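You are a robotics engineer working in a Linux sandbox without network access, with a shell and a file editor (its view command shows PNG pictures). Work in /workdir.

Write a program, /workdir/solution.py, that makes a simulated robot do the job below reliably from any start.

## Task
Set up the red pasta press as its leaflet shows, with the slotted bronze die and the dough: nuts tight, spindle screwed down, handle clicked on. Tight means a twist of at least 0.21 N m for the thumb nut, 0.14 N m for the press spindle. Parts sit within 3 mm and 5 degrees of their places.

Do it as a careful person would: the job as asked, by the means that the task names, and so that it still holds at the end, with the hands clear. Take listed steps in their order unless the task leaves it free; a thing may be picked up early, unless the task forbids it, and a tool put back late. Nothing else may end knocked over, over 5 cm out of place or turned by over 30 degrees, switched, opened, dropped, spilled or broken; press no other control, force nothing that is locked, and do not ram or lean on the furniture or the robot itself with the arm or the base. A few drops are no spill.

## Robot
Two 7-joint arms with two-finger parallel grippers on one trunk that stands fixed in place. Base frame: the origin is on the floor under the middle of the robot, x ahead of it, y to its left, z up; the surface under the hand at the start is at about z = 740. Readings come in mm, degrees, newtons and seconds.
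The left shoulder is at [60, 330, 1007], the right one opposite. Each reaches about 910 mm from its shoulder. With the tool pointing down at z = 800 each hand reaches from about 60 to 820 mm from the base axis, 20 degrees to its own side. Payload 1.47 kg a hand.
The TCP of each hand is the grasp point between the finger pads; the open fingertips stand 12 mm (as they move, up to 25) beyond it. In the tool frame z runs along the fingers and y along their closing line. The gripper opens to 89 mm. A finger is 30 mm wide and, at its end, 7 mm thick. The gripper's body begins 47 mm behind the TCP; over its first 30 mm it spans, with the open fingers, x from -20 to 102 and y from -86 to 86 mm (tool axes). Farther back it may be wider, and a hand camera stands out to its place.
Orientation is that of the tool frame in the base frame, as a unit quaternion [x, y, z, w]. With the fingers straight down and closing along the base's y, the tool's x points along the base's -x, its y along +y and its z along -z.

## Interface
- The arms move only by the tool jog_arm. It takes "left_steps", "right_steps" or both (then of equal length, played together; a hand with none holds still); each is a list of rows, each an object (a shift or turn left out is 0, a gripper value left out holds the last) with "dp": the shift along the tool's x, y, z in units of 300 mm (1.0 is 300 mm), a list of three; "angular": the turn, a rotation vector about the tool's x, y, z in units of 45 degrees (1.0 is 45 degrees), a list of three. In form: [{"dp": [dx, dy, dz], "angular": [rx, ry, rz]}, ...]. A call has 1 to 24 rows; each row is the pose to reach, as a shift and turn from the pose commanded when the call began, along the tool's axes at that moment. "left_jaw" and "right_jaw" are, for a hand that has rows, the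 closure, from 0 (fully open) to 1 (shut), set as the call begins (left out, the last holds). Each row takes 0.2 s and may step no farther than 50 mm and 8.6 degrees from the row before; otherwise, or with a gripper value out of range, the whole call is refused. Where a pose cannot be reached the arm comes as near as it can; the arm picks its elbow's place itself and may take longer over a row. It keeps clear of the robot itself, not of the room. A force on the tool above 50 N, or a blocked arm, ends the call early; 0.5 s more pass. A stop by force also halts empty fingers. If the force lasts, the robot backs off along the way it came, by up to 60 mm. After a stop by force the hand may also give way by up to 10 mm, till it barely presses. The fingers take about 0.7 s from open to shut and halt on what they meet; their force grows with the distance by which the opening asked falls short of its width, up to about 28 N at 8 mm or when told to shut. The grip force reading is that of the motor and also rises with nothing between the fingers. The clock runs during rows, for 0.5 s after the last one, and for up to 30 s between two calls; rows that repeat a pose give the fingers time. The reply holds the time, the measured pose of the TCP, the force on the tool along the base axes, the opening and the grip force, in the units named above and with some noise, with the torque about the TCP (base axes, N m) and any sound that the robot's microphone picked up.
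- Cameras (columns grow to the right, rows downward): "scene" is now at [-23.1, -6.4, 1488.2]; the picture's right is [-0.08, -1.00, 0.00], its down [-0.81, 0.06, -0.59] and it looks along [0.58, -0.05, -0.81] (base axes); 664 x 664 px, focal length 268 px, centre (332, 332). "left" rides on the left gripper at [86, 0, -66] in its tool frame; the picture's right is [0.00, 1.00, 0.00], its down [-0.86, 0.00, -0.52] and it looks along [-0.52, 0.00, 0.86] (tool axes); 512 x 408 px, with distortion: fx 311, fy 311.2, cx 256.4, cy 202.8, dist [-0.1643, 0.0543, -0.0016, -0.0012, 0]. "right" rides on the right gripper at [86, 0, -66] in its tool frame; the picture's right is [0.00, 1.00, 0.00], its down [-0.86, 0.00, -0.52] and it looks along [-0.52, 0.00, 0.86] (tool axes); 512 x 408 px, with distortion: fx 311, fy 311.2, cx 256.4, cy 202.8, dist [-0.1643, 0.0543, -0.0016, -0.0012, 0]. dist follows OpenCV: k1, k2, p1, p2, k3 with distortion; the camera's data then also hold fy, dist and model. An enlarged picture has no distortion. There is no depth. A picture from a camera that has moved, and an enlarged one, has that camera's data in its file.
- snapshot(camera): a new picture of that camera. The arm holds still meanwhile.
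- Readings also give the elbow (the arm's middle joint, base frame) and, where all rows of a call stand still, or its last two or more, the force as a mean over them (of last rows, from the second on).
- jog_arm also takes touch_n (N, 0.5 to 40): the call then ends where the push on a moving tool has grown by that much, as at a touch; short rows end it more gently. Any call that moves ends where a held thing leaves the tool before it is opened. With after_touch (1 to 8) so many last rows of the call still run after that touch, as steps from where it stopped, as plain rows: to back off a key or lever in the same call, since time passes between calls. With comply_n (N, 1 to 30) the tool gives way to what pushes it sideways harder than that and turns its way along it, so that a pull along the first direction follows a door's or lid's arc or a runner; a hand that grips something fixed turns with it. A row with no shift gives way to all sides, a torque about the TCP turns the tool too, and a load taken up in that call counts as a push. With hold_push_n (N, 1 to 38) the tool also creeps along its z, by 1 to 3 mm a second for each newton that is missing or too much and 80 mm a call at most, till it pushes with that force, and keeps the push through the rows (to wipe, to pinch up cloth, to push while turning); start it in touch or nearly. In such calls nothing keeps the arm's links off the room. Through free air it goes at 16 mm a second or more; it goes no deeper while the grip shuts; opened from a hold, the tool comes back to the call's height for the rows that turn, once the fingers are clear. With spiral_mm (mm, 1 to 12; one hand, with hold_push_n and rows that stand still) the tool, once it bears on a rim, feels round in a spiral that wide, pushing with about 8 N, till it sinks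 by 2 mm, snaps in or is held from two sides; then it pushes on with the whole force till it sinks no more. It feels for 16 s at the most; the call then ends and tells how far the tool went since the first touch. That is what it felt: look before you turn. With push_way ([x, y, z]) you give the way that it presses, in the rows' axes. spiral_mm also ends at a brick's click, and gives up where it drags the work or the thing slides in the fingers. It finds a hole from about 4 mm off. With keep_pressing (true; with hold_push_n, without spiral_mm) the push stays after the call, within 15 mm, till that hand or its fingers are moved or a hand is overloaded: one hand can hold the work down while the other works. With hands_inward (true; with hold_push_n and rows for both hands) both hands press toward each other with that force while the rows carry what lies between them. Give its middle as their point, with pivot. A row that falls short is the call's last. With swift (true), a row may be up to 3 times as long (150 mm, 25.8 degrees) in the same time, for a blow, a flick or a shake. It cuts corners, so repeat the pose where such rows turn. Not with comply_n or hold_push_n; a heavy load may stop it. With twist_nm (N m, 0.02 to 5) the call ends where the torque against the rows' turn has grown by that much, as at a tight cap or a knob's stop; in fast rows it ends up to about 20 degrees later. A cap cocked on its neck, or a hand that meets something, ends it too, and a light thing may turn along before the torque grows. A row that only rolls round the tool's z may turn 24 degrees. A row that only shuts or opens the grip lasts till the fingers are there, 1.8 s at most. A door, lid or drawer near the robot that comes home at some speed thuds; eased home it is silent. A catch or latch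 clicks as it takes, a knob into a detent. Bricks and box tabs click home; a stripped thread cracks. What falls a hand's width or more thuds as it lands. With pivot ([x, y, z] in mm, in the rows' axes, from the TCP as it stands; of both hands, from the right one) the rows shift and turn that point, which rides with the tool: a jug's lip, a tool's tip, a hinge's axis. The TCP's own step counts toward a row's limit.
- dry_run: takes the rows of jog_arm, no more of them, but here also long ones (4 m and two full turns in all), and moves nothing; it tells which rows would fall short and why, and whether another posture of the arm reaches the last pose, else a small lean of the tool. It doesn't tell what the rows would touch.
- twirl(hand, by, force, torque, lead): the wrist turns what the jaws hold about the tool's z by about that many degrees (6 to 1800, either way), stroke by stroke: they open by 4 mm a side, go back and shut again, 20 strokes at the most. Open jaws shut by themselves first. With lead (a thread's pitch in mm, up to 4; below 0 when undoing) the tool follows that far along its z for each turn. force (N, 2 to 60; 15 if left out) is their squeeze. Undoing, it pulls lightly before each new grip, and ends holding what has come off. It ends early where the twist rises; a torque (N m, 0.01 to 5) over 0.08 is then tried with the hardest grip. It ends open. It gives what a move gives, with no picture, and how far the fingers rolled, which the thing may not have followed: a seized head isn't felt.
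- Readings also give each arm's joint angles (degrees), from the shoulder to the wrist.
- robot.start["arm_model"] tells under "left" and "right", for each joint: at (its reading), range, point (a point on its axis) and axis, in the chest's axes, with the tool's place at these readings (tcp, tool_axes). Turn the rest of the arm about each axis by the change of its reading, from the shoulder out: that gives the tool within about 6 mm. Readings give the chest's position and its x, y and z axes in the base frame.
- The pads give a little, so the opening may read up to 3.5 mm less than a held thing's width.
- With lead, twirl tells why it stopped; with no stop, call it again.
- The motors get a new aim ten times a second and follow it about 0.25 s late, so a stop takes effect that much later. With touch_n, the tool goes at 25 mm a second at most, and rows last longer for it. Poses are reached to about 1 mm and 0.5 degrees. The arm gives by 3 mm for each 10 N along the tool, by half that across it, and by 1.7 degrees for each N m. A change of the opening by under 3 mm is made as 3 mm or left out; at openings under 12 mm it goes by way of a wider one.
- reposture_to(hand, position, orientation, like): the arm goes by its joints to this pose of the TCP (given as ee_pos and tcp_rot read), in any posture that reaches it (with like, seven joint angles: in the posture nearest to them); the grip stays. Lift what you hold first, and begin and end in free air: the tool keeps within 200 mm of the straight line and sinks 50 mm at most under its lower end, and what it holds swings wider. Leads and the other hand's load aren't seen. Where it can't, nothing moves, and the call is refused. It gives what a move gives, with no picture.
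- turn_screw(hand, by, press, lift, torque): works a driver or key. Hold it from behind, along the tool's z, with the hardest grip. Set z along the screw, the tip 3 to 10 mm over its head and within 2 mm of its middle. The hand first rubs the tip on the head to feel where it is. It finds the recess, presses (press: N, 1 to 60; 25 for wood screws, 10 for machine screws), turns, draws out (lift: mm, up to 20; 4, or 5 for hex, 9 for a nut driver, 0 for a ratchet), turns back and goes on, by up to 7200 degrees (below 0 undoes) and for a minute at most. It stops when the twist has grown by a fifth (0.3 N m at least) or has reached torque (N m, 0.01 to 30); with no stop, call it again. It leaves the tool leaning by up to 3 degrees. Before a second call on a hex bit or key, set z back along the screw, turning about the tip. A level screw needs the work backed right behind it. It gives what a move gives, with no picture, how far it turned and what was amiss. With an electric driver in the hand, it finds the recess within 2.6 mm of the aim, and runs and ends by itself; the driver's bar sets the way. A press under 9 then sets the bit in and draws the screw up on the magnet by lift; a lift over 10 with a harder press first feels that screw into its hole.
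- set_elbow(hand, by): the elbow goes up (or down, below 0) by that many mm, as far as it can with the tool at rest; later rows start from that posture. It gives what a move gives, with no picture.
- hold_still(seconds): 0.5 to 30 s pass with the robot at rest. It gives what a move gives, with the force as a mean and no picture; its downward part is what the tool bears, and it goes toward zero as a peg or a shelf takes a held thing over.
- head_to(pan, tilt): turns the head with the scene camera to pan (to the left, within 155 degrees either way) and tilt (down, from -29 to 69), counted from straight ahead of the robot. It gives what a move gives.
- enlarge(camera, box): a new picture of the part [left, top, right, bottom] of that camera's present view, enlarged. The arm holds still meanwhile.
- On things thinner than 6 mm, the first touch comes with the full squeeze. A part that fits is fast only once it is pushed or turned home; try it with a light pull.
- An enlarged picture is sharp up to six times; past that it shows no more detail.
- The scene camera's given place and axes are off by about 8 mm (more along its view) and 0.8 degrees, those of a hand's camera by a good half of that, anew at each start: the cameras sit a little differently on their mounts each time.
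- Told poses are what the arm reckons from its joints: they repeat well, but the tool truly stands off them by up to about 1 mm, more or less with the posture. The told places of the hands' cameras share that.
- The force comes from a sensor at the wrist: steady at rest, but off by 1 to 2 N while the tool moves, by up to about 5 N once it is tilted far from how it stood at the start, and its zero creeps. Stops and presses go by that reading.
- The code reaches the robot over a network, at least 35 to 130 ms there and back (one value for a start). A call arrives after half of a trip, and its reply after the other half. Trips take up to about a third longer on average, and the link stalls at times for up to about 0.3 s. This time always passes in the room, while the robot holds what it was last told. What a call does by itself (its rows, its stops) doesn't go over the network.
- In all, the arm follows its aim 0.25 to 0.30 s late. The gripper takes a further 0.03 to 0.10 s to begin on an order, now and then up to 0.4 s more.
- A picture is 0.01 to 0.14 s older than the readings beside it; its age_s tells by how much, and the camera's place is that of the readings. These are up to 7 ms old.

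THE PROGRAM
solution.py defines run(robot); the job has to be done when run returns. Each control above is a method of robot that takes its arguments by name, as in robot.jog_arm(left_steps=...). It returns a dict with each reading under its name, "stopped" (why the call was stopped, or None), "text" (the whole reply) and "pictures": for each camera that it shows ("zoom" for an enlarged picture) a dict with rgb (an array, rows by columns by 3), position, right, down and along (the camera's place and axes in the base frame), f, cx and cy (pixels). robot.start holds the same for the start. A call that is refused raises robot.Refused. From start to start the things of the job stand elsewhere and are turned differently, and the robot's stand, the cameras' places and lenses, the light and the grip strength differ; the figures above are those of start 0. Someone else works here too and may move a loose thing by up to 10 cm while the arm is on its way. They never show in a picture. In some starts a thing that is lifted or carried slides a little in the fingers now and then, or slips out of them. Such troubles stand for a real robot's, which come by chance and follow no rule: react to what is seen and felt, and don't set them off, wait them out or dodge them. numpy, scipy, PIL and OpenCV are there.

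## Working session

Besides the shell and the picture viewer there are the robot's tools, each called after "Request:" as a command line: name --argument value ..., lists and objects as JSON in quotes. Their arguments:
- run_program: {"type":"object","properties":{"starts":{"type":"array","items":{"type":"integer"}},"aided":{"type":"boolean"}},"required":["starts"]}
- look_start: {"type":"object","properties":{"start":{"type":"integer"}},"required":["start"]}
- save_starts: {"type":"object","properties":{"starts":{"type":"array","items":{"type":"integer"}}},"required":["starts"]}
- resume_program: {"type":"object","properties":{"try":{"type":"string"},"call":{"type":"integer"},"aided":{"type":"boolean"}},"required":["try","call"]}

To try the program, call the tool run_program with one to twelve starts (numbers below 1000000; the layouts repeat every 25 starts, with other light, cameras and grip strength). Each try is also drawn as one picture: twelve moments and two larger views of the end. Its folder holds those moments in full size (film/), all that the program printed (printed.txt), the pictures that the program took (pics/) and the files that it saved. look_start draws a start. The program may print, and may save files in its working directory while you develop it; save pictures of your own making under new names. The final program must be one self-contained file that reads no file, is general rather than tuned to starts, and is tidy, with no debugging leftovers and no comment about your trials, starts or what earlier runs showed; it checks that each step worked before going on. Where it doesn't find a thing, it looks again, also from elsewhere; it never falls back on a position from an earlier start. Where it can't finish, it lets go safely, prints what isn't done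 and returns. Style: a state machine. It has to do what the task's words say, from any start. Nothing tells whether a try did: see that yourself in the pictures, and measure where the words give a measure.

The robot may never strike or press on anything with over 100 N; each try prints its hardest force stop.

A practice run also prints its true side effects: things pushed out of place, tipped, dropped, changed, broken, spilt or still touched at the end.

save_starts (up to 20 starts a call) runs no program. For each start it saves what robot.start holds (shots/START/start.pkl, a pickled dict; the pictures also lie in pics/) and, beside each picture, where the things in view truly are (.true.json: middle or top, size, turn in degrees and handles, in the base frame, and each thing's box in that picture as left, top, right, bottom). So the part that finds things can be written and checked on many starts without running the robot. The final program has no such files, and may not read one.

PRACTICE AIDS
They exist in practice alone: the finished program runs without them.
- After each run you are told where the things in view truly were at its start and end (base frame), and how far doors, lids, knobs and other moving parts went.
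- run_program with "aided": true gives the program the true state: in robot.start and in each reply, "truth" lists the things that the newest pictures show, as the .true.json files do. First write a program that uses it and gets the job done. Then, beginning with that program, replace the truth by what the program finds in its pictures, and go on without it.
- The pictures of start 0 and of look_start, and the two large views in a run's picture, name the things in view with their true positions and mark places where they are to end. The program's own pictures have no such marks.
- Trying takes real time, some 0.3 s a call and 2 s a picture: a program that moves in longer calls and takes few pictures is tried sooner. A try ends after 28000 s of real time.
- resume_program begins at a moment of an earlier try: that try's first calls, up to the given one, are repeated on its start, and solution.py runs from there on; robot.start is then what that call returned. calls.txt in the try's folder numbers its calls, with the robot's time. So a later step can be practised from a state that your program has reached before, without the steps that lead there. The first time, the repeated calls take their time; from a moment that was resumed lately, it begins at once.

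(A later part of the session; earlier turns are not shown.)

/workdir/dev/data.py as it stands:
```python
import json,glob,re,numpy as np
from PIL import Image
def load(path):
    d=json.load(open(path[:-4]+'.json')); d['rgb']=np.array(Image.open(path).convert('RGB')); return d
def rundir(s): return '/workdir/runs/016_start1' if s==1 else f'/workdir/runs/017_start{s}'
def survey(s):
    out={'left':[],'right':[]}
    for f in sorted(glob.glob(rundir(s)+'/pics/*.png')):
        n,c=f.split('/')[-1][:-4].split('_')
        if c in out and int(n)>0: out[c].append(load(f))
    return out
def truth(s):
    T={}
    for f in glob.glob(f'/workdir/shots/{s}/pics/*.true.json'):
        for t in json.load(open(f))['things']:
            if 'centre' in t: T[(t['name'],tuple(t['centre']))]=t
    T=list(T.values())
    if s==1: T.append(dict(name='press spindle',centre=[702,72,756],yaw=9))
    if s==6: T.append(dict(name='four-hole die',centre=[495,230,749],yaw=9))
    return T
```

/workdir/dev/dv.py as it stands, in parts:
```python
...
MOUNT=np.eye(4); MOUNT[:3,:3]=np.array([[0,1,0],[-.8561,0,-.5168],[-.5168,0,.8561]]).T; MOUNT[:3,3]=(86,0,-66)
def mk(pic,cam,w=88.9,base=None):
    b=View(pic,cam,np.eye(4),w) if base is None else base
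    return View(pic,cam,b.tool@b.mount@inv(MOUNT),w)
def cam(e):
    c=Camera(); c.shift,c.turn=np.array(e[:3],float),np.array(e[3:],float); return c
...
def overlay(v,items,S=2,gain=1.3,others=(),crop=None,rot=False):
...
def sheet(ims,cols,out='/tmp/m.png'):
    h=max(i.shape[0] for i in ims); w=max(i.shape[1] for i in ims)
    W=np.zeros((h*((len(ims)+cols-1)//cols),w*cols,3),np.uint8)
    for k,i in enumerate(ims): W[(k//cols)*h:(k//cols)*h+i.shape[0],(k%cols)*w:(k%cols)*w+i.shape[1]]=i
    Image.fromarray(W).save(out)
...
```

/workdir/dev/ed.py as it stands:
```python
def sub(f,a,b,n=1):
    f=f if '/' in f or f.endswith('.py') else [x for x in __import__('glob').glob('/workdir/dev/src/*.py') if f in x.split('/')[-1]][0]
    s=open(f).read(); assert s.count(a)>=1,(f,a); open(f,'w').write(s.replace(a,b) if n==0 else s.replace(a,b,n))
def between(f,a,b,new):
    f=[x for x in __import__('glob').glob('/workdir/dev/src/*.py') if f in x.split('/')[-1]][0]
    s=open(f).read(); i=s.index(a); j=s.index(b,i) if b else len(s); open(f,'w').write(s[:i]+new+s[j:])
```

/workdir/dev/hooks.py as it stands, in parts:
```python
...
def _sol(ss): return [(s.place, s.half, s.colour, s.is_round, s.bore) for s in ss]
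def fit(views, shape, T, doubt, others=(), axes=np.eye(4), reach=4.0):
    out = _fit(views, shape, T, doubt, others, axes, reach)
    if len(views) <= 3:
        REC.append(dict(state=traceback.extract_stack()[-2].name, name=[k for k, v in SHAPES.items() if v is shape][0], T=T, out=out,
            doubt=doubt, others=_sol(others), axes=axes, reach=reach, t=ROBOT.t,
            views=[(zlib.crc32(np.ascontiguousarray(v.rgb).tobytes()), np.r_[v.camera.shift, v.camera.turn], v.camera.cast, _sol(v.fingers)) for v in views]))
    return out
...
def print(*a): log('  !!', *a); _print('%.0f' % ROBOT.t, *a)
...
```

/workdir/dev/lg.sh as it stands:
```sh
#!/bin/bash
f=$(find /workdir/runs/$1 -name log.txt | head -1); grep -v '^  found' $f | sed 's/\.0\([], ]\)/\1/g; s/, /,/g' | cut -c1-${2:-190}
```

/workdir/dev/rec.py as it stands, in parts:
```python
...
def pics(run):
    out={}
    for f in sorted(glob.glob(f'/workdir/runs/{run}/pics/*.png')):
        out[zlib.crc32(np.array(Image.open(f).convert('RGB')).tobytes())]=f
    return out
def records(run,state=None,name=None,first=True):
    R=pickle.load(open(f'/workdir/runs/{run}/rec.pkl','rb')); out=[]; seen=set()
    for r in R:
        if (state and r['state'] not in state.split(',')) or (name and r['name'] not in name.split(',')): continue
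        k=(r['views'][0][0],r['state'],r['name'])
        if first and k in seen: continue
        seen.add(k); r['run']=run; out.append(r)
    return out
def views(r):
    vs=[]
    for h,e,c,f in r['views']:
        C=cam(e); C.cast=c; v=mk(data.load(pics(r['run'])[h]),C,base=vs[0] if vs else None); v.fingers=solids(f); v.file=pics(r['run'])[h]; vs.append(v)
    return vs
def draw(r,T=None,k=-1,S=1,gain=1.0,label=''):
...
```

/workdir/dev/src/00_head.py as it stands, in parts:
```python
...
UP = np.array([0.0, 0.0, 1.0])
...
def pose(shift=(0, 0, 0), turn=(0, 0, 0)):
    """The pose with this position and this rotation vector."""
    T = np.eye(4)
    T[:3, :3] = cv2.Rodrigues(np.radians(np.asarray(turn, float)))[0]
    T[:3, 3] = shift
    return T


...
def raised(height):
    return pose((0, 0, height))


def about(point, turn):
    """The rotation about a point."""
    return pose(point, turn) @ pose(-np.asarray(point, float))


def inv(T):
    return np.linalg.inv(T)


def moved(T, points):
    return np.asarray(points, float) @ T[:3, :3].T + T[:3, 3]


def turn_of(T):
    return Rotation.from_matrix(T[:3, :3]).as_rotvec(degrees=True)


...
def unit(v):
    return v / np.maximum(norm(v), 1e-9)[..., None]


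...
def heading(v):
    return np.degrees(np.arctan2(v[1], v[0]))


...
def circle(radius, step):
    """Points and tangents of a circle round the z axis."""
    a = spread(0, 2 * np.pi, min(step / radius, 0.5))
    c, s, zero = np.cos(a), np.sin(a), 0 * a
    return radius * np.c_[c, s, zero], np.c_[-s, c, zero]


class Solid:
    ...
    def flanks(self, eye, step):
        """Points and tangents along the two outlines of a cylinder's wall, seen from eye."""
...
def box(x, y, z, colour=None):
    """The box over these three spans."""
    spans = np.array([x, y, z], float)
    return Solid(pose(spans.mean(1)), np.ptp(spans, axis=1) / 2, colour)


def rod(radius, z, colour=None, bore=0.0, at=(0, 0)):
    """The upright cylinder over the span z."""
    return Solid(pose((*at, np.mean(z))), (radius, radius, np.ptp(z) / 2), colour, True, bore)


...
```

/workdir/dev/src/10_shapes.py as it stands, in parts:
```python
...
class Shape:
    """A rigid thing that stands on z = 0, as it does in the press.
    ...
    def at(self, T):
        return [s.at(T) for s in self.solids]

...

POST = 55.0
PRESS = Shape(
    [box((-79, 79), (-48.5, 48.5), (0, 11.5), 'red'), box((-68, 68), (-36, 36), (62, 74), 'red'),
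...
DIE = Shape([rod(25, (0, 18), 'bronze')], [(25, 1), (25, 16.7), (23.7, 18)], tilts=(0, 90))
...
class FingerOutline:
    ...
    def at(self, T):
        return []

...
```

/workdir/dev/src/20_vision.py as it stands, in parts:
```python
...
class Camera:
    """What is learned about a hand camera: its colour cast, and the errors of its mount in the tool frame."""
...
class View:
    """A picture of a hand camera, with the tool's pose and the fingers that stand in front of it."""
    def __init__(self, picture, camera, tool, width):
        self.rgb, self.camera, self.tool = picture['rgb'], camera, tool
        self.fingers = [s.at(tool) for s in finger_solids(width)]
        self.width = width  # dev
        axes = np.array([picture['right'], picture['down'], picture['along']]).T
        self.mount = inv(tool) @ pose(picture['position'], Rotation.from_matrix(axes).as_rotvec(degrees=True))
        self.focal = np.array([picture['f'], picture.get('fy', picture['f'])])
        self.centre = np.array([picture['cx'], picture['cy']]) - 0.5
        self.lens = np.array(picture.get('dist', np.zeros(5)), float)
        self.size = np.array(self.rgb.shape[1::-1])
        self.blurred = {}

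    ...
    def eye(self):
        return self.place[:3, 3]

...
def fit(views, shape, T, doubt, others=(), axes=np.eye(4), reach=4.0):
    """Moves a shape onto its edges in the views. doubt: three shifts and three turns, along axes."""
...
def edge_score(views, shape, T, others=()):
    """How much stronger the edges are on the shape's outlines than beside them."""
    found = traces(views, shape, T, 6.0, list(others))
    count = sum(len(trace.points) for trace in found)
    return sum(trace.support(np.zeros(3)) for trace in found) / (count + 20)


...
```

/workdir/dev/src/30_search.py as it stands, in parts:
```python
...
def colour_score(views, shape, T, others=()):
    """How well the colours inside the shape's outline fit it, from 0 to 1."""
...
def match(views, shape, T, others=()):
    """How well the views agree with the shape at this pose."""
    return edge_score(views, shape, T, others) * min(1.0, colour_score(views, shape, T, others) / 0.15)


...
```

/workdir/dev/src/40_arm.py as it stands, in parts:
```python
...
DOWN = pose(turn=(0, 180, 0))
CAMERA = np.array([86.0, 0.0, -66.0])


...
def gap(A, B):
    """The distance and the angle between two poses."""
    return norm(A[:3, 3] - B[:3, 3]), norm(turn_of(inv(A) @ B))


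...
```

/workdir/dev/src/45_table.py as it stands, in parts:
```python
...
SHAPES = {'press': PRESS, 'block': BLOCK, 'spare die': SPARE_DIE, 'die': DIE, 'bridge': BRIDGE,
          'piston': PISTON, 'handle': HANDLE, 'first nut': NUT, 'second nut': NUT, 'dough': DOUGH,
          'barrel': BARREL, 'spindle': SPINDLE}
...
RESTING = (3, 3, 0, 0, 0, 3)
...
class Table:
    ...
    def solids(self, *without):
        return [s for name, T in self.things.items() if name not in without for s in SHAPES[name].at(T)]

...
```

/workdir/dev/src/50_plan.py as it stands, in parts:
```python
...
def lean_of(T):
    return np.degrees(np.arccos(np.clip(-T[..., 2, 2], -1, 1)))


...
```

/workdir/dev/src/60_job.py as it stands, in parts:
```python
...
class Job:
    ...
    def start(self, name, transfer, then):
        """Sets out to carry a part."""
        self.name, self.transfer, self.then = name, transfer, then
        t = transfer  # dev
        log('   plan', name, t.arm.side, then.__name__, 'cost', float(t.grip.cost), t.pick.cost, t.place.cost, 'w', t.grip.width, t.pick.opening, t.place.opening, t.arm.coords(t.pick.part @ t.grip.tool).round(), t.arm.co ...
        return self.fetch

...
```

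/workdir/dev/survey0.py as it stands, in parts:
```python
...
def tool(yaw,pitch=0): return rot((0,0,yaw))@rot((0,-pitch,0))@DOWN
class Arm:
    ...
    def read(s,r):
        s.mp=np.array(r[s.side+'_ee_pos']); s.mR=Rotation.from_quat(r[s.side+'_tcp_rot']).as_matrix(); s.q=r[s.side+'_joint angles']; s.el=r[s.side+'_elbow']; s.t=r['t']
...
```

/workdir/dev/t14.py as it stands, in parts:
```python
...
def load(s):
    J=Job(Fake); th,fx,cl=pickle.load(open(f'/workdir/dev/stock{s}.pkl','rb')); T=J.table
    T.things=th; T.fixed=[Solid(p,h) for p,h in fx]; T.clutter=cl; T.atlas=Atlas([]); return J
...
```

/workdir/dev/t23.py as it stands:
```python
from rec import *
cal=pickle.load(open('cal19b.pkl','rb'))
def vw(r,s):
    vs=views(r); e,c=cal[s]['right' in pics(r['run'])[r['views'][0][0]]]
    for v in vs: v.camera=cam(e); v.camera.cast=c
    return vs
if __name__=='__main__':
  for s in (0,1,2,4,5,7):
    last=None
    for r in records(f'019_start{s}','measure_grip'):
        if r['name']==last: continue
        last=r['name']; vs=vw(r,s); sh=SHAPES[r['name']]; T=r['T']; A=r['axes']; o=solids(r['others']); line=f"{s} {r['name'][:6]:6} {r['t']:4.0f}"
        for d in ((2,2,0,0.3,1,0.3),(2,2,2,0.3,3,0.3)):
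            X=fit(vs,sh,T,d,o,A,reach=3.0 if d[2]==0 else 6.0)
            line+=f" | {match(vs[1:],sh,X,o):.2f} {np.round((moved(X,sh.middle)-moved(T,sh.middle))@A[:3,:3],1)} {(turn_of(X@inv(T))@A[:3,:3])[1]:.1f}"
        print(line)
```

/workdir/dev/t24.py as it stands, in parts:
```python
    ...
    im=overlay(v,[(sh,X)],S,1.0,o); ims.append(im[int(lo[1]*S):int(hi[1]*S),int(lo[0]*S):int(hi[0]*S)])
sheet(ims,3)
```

```bash
cd /workdir/dev; python3 - <<'E'
from ed import *
between('shapes','DIE = Shape([rod(25, (0, 18), \'bronze\')]','def fingertip','''DIE = Shape([rod(25, (0, 18), 'bronze')], [(25, 1), (25, 16.7), (23.9, 18)], tilts=(0, 90))
BARREL = Shape([rod(28.8, (0, 16), 'steel', 25), rod(24.4, (16, 75), 'steel', 20.7)],
               [(28.8, 0), (28.8, 16), (24.4, 75), (20.7, 73.5)], tilts=(0, 94.3, 180))
DOUGH = Shape([rod(18.75, (5, 45), 'yellow'), rod(16, (0, 50), 'yellow')], [(17, 1.7), (17, 48.3)], tilts=(0, 90))
PISTON = Shape([rod(20.4, (0, 10), 'black'), rod(9.9, (10, 28), 'steel')],
               [(20.4, 0.5), (20.4, 10), (9.2, 27.7)], tilts=(0, 120, 180), step=2.0)
BRIDGE = Shape([box((-70, 70), (-14, 14), (0, 14), 'red')],
               holes=[(-POST, 0, 14, 4.7), (POST, 0, 14, 4.7), (0, 0, 14, 6.5)], folds=2)
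NUT = Shape([rod(13.8, (0, 15), 'bronze', 4.15)], [(13.6, 4), (13.6, 15), (4.15, 15)], tilts=(0, 90), step=2.0)
SPINDLE = Shape([rod(6, (0, 48), 'steel'), rod(14, (48, 62), 'steel'), rod(6, (62, 76), 'steel')],
                [(5.5, 0.5), (14, 48), (14, 62), (5, 76)], tilts=(80.5,), propped=(94,), step=2.0)
HANDLE = Shape([rod(12.7, (0, 29.6), 'steel'), rod(8.8, (-49.5, 49.5), 'brown').at(pose((0, 0, 20), (0, 90, 0)))],
               folds=2, step=2.5)


OPEN = 88.9


''')
E
cat > t26.py <<'E'
from t23 import *
for s in (0,1,2,4,5,7):
    last=None
    for r in records(f'019_start{s}','measure_grip'):
        if r['name']==last and s!=5: continue
        last=r['name']; vs=vw(r,s); sh=SHAPES[r['name']]; T=r['T']; A=r['axes']; o=solids(r['others']); line=f"{s} {r['name'][:6]:6} {r['t']:4.0f}"
        T=pose(-moved(inv(A),moved(T,sh.middle))[1]*A[:3,1])@T
        def tr(T0,d,reach): X=fit(vs,sh,T0,d,o,A,reach); return match(vs[1:],sh,X,o),X
        H0=tr(T,(2,1.5,0,0.3,1,0.3),2.5)
        H1=max([tr(raised(-dz)@about(moved(A,(0,0,15)),A[:3,1]*t)@T,(2,1.5,2,0.3,3,0.3),4.0) for dz in (0,6,12) for t in (0,-10,10,-22,22)],key=lambda h:h[0])
        for sc,X in (H0,H1): line+=f" | {sc:.2f} {np.round((moved(X,sh.middle)-moved(T,sh.middle))@A[:3,:3],1)} {(turn_of(X@inv(T))@A[:3,:3])[1]:.1f}"
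        print(line)
        if s==5 and r['t']>170 and r['name']=='die': last='die'
E
export OMP_NUM_THREADS=1; time python3 t26.py | awk '$1!=5 || n++<7'
```

```text
0 die     118 | 0.29 [0.5 0.9 0. ] 0.0 | 0.30 [0.  0.8 0.5] -0.4
0 barrel  151 | 0.24 [0.7 0.7 0. ] 0.1 | 0.24 [0.3 0.6 0.5] 0.2
0 dough   184 | 0.12 [1.4 0.7 0. ] -0.6 | 0.15 [-4.4  0.6  1. ] -19.7
0 piston  353 | 0.22 [0.1 0.4 0. ] -0.1 | 0.22 [-0.2  0.4  0.6] -0.6
0 bridge  804 | 0.33 [0.9 0.8 0. ] 0.3 | 0.33 [0.8 0.8 0.3] 0.2
0 first   836 | 0.14 [0.1 0.3 0. ] 0.1 | 0.14 [-0.8  0.3  1. ] -0.4
1 spindl  123 | 0.07 [-2.1  1.6  0. ] 0.0 | 0.18 [-11.   -3.2  -2.6] -22.0
1 die     158 | 0.31 [-0.4 -0.7 -0. ] 0.0 | 0.31 [-0.4 -0.7 -0. ] 0.0
1 barrel  197 | 0.25 [ 0.5 -1.3  0. ] -0.3 | 0.27 [-0.1 -1.2  0.6] -0.1
1 dough   237 | 0.16 [ 1.8 -2.6 -0. ] 0.2 | 0.19 [-3.1 -1.1 -0.2] -18.9
2 die     120 | 0.32 [-0.6 -0.6 -0. ] -0.1 | 0.32 [-0.6 -0.6 -0. ] -0.1
4 die     126 | 0.24 [0.5 1.  0. ] 0.1 | 0.24 [0.1 1.  0.5] 0.1
4 barrel  161 | 0.22 [ 0.3 -1.1  0. ] -0.4 | 0.23 [-0.2 -1.   0.6] -0.2
4 handle  423 | 0.24 [1.1 0.7 0. ] -0.2 | 0.24 [0.9 0.7 0.4] -0.5
5 die     118 | 0.30 [-0.2 -1.3  0. ] 0.2 | 0.30 [-0.3 -1.3  0.1] 0.1
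5 die     131 | 0.14 [ 1.   0.6 -0. ] -0.2 | 0.20 [11.5  1.1  3. ] 29.1
5 die     295 | 0.12 [ 4.2 -2.3  0. ] 0.7 | 0.30 [ 0.  -1.3  6.7] 0.3
5 die     299 | 0.24 [-0.5 -1.   0. ] -0.1 | 0.30 [-2.8 -0.8  2.5] -1.1
5 die     303 | 0.31 [ 0.7 -1.1 -0. ] 0.0 | 0.31 [ 0.7 -1.1 -0.1] 0.0
5 barrel  335 | 0.23 [-0. -1. -0.] 0.4 | 0.25 [ 0.  -1.1 -0.4] 1.8
5 barrel  339 | 0.16 [ 0.9 -0.4  0. ] -0.3 | 0.23 [-1.4 -1.1  4. ] 0.6
7 die     232 | 0.24 [ 0.7 -1.9  0. ] 0.5 | 0.28 [-1.6 -1.2  2.7] -0.2
7 barrel  305 | 0.25 [-0.4 -1.5 -0. ] 0.7 | 0.26 [-0.  -1.5 -0.4] 0.6
7 dough   343 | 0.13 [-0.8 -1.5 -0. ] 0.1 | 0.20 [ 3.5 -2.4 -3.6] 1.2
7 piston  384 | 0.29 [-0.3 -1.1  0. ] 0.1 | 0.29 [-0.8 -1.1  0.8] 0.7
real	0m30.600s
user	0m28.440s
sys	0m1.244s
```

```bash
cd /workdir/dev; cat > t27.py <<'E'
from rec import *
import pickle
for s in (0,1,2,4,5,7):
    st=pickle.load(open(f'/workdir/shots/{s}/start.pkl','rb'))
    for side in ('left','right'):
        tcp=pose(st[side+'_ee_pos'],Rotation.from_quat(st[side+'_tcp_rot']).as_rotvec(degrees=True)); v=View(st['pictures'][side],Camera(),tcp,88.9)
        print(s,side,v.mount[:3,3],turn_of(v.mount@inv(MOUNT)),end=' | ')
    print()
E
python3 t27.py
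```

```text
0 left [ 87.2  -0.3 -65.5] [-0.05 -0.03 -0.03] | 0 right [ 87.1   -1.13 -66.1 ] [-0.04 -0.    0.04] | 
1 left [ 86.    1.1 -65.6] [-0.02  0.03  0.02] | 1 right [ 87.16   1.41 -65.86] [-0.03 -0.04  0.07] | 
2 left [ 85.4    0.67 -65.2 ] [0.01 0.04 0.06] | 2 right [ 85.8    1.47 -65.7 ] [-0.01  0.04 -0.03] | 
4 left [ 85.6  -0.2 -65.5] [ 0.08 -0.05  0.04] | 4 right [ 85.4    0.13 -65.9 ] [ 0.04 -0.06 -0.  ] | 
5 left [ 85.8   0.2 -65.3] [-0.   -0.05 -0.02] | 5 right [ 86.1    1.27 -65.6 ] [-0.   -0.07  0.06] | 
7 left [ 86.7   0.9 -65.2] [-0.04 -0.11 -0.01] | 7 right [ 87.53   0.63 -65.72] [ 0.02 -0.07 -0.  ] | 
```

```bash
cd /workdir/dev; cat > t27.py <<'E'
from rec import *
for s in (0,4,7):
    R=records(f'019_start{s}','measure_grip')
    for r in R[::max(1,len(R)//5)]:
        f=[pics(r['run'])[v[0]] for v in r['views']]
        print(s,r['name'],f[0][-9:-4],*[View(data.load(x),Camera(),r['axes'],88.9).mount[:3,3] for x in f], turn_of(View(data.load(f[0]),Camera(),r['axes'],88.9).mount@inv(MOUNT)))
E
python3 t27.py
```

```text
0 die _left [ 86.43   1.08 -65.28] [ 86.43   1.08 -65.38] [ 0.07 -0.08  0.01]
0 dough _left [ 86.89   0.65 -65.56] [ 86.91   0.65 -65.46] [-0.06 -0.01 -0.03]
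0 piston _left [ 85.58   0.65 -65.34] [ 85.58   0.65 -65.34] [ 0.02 -0.01  0.05]
0 piston _left [ 85.68   0.65 -65.44] [ 85.68   0.65 -65.34] [-0.01 -0.02 -0.03]
0 piston _left [ 85.7    0.36 -65.52] [ 85.7    0.36 -65.52] [ 0.09  0.03 -0.02]
4 die _left [ 86.41   0.82 -65.45] [ 86.4    0.82 -65.55] [-0.12 -0.05  0.01]
4 barrel _left [ 86.82  -0.89 -65.26] [ 86.82  -0.89 -65.26] [ 0.06 -0.05 -0.01]
4 barrel _left [ 87.12  -0.4  -65.4 ] [ 87.12  -0.4  -65.4 ] [ 0.02  0.03 -0.02]
4 barrel _left [ 87.06  -0.43 -65.6 ] [ 87.06  -0.43 -65.6 ] [0.02 0.06 0.07]
4 barrel _left [ 86.75  -0.43 -65.6 ] [ 86.75  -0.43 -65.6 ] [0.04 0.06 0.08]
4 barrel _left [ 86.94  -0.26 -65.21] [ 87.    -0.34 -65.19] [-0.06 -0.03  0.11]
4 barrel _left [ 86.89  -0.29 -65.26] [ 86.89  -0.29 -65.26] [0.04 0.05 0.09]
4 handle right [ 87.67   0.54 -65.66] [ 87.72   0.62 -65.67] [-0.09 -0.01  0.02]
7 die right [ 86.26  -1.21 -66.06] [ 86.26  -1.21 -66.16] [-0.07  0.11 -0.01]
7 die right [ 86.38  -1.28 -66.  ] [ 86.38  -1.28 -65.9 ] [0.05 0.06 0.  ]
7 die right [ 85.5    0.61 -65.57] [ 85.5    0.61 -65.57] [ 0.01 -0.08  0.03]
7 barrel right [ 86.12  -1.29 -66.26] [ 86.12  -1.29 -66.26] [0.01 0.09 0.09]
7 piston right [ 85.68  -1.13 -65.76] [ 85.6   -1.18 -65.86] [-0.02  0.01 -0.06]
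7 piston right [ 85.57  -1.25 -66.17] [ 85.57  -1.25 -66.27] [-0.01  0.04  0.01]
```

```bash
cd /workdir/dev; cat > t27.py <<'E'
from rec import *
for s in (0,4,7):
    R=records(f'019_start{s}','measure_grip'); last=None
    st=pickle.load(open(f'/workdir/shots/{s}/start.pkl','rb'))
    rows=[(side,pose(st[side+'_ee_pos'],Rotation.from_quat(st[side+'_tcp_rot']).as_rotvec(degrees=True)),st['pictures'][side]) for side in ('left','right')]
    rows+=[(pics(r['run'])[r['views'][0][0]][-9:-4],r['axes'],data.load(pics(r['run'])[r['views'][0][0]])) for r in R]
    for side,A,p in rows:
        if last is not None and gap(last,A)[0]<30 and gap(last,A)[1]<20: continue
        last=A; print(s,side,A[:3,3].round(),round(heading(A[:,0])),round(float(lean_of(A))),np.array(p['position'])-moved(A,(86,0,-66)))
E
python3 t27.py
```

```text
0 left [ 372.  123. 1096.] 180 0 [-1.2 -0.3 -0.5]
0 right [ 366. -138. 1105.] -180 0 [-1.1  -1.13  0.1 ]
0 _left [638.  40. 862.] -60 0 [-0.72 -0.92 -0.72]
0 _left [639.  40. 903.] -50 0 [-0.56 -0.6  -0.73]
0 _left [640.  41. 964.] -30 0 [-0.56 -0.33 -0.6 ]
0 _left [638.  28. 971.] -99 10 [-1.34 -0.31 -0.58]
0 _left [643.  63. 968.] 80 28 [-0.75  0.28 -1.07]
0 _left [362. 108. 814.] -40 30 [-0.54 -0.52 -0.51]
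0 _left [640.  41. 966.] -30 0 [-0.64 -0.61 -0.81]
0 _left [382. 133. 809.] -30 1 [-0.46 -0.57 -0.83]
0 _left [639.  40. 953.] -30 0 [-0.23 -0.35 -0.4 ]
0 _left [383. 133. 808.] -30 2 [-0.65 -0.82 -0.32]
0 _left [638.  39. 952.] -30 0 [-0.51 -0.58 -0.11]
0 _left [638.  39. 980.] -90 0 [-0.89 -0.79 -0.54]
0 _left [635.  97. 981.] -20 8 [-0.18 -0.2  -0.47]
4 left [ 367.  136. 1148.] -180 0 [ 0.4 -0.2 -0.5]
4 right [ 358. -158. 1168.] 180 0 [ 0.6   0.13 -0.1 ]
4 _left [692.  -6. 862.] 90 8 [ 0.82  0.33 -0.61]
4 _left [688.  -9. 902.] -70 8 [ 1.15 -0.56 -0.62]
4 _left [693. -16. 910.] -50 9 [ 1.08 -0.65 -0.42]
4 right [438.  57. 794.] 61 0 [ 1.29  1.19 -0.34]
7 left [ 370.  130. 1150.] 180 0 [-0.7  0.9 -0.8]
7 right [ 360. -153. 1154.] -180 0 [-1.53  0.63 -0.27]
7 right [640. -58. 860.] 60 0 [-0.92  0.83  0.07]
7 right [639. -60. 862.] -60 2 [-1.07  0.17  0.15]
7 right [640. -59. 901.] 50 0 [-0.92  0.91  0.26]
7 _left [638. -55. 966.] -40 8 [ 0.05  0.4  -0.5 ]
7 right [641. -58. 952.] 30 0 [-0.84  0.83 -0.23]
7 right [382.  50. 804.] 50 1 [-0.74  1.01 -0.08]
7 right [640. -57. 951.] 30 0 [-1.    0.87  0.17]
```

```bash
cd /workdir/dev; python3 - <<'E'
from ed import *
sub('vision','''        self.mount = inv(tool) @ pose(picture['position'], Rotation.from_matrix(axes).as_rotvec(degrees=True))
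''','''        self.mount = pose(CAMERA, Rotation.from_matrix(tool[:3, :3].T @ axes).as_rotvec(degrees=True))
''')
sub('arm','CAMERA = np.array([86.0, 0.0, -66.0])\n','')
sub('shapes','OPEN = 88.9\n','OPEN = 88.9\nCAMERA = np.array([86.0, 0.0, -66.0])\n')
sub('dv.py','''    b=View(pic,cam,np.eye(4),w) if base is None else base
    return View(pic,cam,b.tool@b.mount@inv(MOUNT),w)''','''    if base is not None: return View(pic,cam,base.tool,w)
    ax=np.array([pic['right'],pic['down'],pic['along']]).T
    return View(pic,cam,pose(pic['position'],Rotation.from_matrix(ax).as_rotvec(degrees=True))@inv(MOUNT),w)''')
sub('hooks.py','_sol(v.fingers))','v.tool, v.width)')
s=open('rec.py').read()
i=s.index("    for h,e,c,f in r['views']"); j=s.index("    return vs")
s=s[:i]+'''    for h,e,c,f,*w in r['views']:
        C=cam(e); C.cast=c; p=data.load(pics(r['run'])[h])
        if w: v=View(p,C,f,w[0])
        else: v=mk(p,C,base=vs[0] if vs else None); v.fingers=solids(f)
        v.file=pics(r['run'])[h]; vs.append(v)
'''+s[j:]
open('rec.py','w').write(s)
s=open('t26.py').read()
s=s.replace("        T=pose(-moved","        T=vs[0].tool@inv(A)@T; A=vs[0].tool\n        T=pose(-moved").replace("        if r['name']==last and s!=5: continue","        if r['name']==last and s!=5 or r['name'] not in ('dough','spindle','piston'): continue")
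s=s.replace("        print(line)","        print(line)\n        if r['name']=='dough': ims+=[overlay(vs[1],[(sh,X)],.8,1.0,o) for _,X in (H0,H1)]")
open('t28.py','w').write('ims=[]\n'+s+'sheet(ims,3)\n')
E
export OMP_NUM_THREADS=1; python3 t28.py
```

```text
0 dough   184 | 0.13 [ 1.4 -0.3  0. ] -0.3 | 0.16 [-4.3  0.   0.6] -19.8
0 piston  353 | 0.21 [ 0.  -0.1  0. ] 0.2 | 0.22 [-0.  -0.1  0.2] -0.7
1 spindl  123 | 0.15 [-2.  -2.8 -0. ] 0.0 | 0.17 [-9.6 -2.6 -4. ] -21.9
1 dough   237 | 0.16 [ 1.5 -1.5  0. ] 0.3 | 0.20 [-2.7 -0.3 -1.1] -19.5
7 dough   343 | 0.13 [-0.9 -1.  -0. ] 0.1 | 0.20 [ 3.9 -2.  -4. ] 1.2
7 piston  384 | 0.29 [-0.1 -0.1  0. ] 0.2 | 0.29 [-0.5 -0.1  0.7] 1.0
```

View /tmp/m.png

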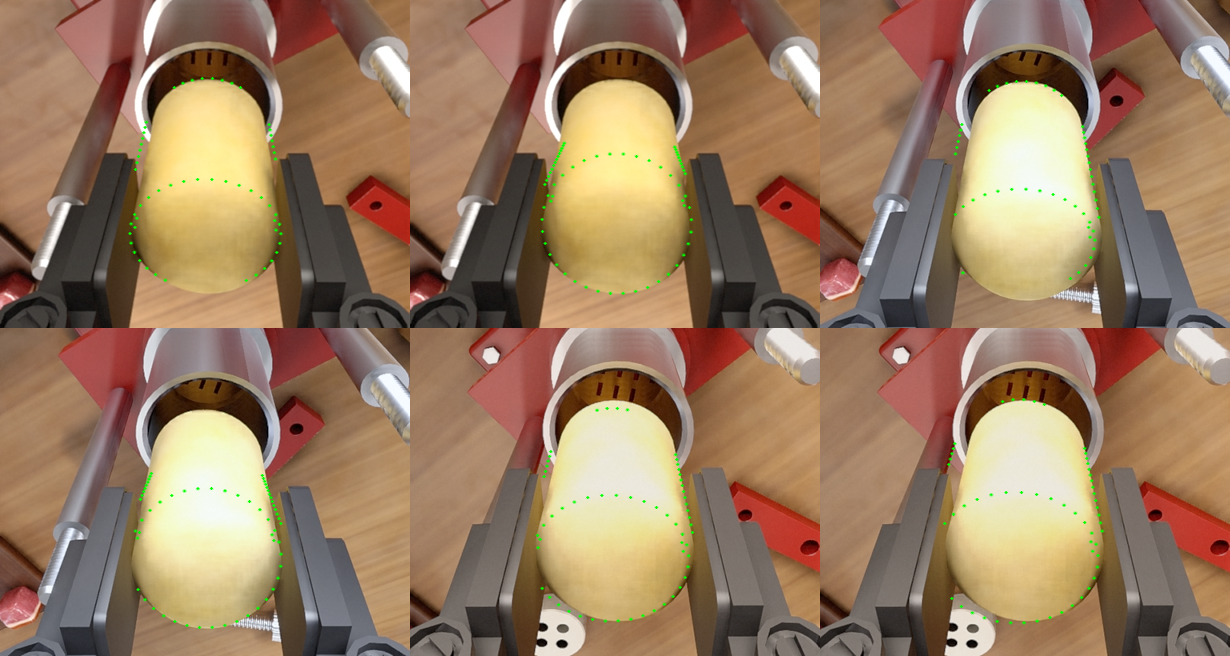

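```bash
cd /workdir/dev; python3 - <<'E'
from ed import *
sub('shapes','''POST = 55.0
''','''class Lump(Shape):
    """A cylinder with rounded ends, which shows nothing but its outline."""

    def __init__(self, radius, height, rounding, colour):
        self.rounding = rounding
        super().__init__([rod(radius, (rounding, height - rounding), colour),
                          rod(radius - 0.8 * rounding, (0, height), colour)], tilts=(0, 90))

    def lines(self, T, eye):
        body, eye = self.solids[0], moved(inv(T), eye)
        ring, along = circle(body.half[0] - self.rounding, self.step)
        lines = [body.flanks(eye, self.step)]
        for end in (-1, 1):
            core = ring + self.middle + UP * end * body.half[2]
            outward = unit(np.cross(along, core - eye))
            outward *= np.sign(outward[:, 2:]) * end
            shown = np.sum(outward * ring, axis=1) > 0
            lines.append(((core + self.rounding * outward)[shown], along[shown]))
        points, tangents = map(np.vstack, zip(*lines))
        return moved(T, points), tangents @ T[:3, :3].T


POST = 55.0
''')
between('shapes','DOUGH = Shape','PISTON',"DOUGH = Lump(19.0, 50.0, 5.0, 'yellow')\n")
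E
cat > t29.py <<'E'
from t23 import *
R=[(vw(r,s),r) for s in (0,1,5,7) for r in records(f'019_start{s}','fetch','dough')[:1]]
for rad in (18.5,19,19.5):
  for h in (49,50):
    out=[]
    for rho in (3,4,5,6,7):
        sh=Lump(rad,h,rho,'yellow'); out.append(np.mean([edge_score(vs[1:],sh,fit(vs,sh,r['T'],RESTING,solids(r['others'])),solids(r['others'])) for vs,r in R]))
    print(rad,h,np.array(out))
E
export OMP_NUM_THREADS=1; python3 t29.py
```

```text
18.5 49 [0.23 0.2  0.2  0.2  0.2 ]
18.5 50 [0.25 0.23 0.21 0.2  0.2 ]
19 49 [0.33 0.3  0.25 0.22 0.22]
19 50 [0.33 0.33 0.3  0.26 0.22]
19.5 49 [0.31 0.33 0.32 0.3  0.28]
19.5 50 [0.24 0.3  0.32 0.31 0.29]
```

```bash
cd /workdir/dev; sed -i "s/Lump(19.0, 50.0, 5.0/Lump(19.2, 50.0, 4.0/" src/10_shapes.py; ./lg.sh 019_start7 130 | grep -A12 -m1 "plan bridge"; grep "found bridge" ../runs/019_start7/log.txt; cat > t30.py <<'E'
from t23 import *
cal=pickle.load(open('cal19b.pkl','rb'))
fs=sorted(glob.glob('/workdir/runs/019_start7/pics/*.png'))[-14:]
r=records('019_start7','fetch','bridge')[0]; ims=[views(r)[1].rgb]
r=records('019_start2','check','die')[0]; v=vw(r,2); X=fit(v,DIE,r['T'],(2,2,0,0,0,0),solids(r['others'])); print(edge_score(v[1:],DIE,X,solids(r['others'])),colour_score(v[1:],DIE,X,solids(r['others']))); ims.append(overlay(v[1],[(DIE,X)],1,1.0,solids(r['others'])))
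ims+=[data.load(fs[k])['rgb'] for k in (0,2,7,9)]
sheet(ims,3)
E
python3 t30.py
```

```text
   plan bridge right seat cost 0 0.05 0.22 w 28 44 44 [434,-60,767,0,0,200] [640,-59,942,-0,0,270]
432.4 fetch bridge  [call 212]
   look 0.38 [0.39,-0.53,-0] [0,-0,-0.14]
   grasp 0.39 w 28.1 27.5 [-0.4,-0.1,0.8]
446.4 seat bridge  [call 219]
   text: ['t: 449.2',"right joints allow a turn about the tool's z of: [160,-190]",'stopped in row 11 (right hand): the held thing
  !! bridge: stopped in row 11 (right hand): the held thing left the tool; the commanded pose is now the measured one
449.2 recover bridge  [call 220]
452.1 survey bridge  [call 222]
  in press 0.02 [-1.88,-0.04,11.25] [0.07,0.02,1]
518.2 make_room bridge  [call 255]
518.2 choose bridge  [call 255]
  !! bridge: no hand can get at it
  found bridge 0.26 [434.37, -59.6, 747.0] [0.0, 0.0, 1.0] 0.26
  found bridge 0.26 [434.13, -59.89, 747.0] [0.0, -0.0, 1.0] 0.26
  found bridge 0.1 [670.8, -50.08, 758.5] [0.0, 0.0, 1.0] 0.1
  found bridge 0.08 [673.9, -68.65, 758.5] [0.0, -0.0, 1.0] 0.08
  found bridge 0.07 [672.99, -68.39, 758.5] [0.0, -0.0, 1.0] 0.07
0.39539894 0.011063694
```

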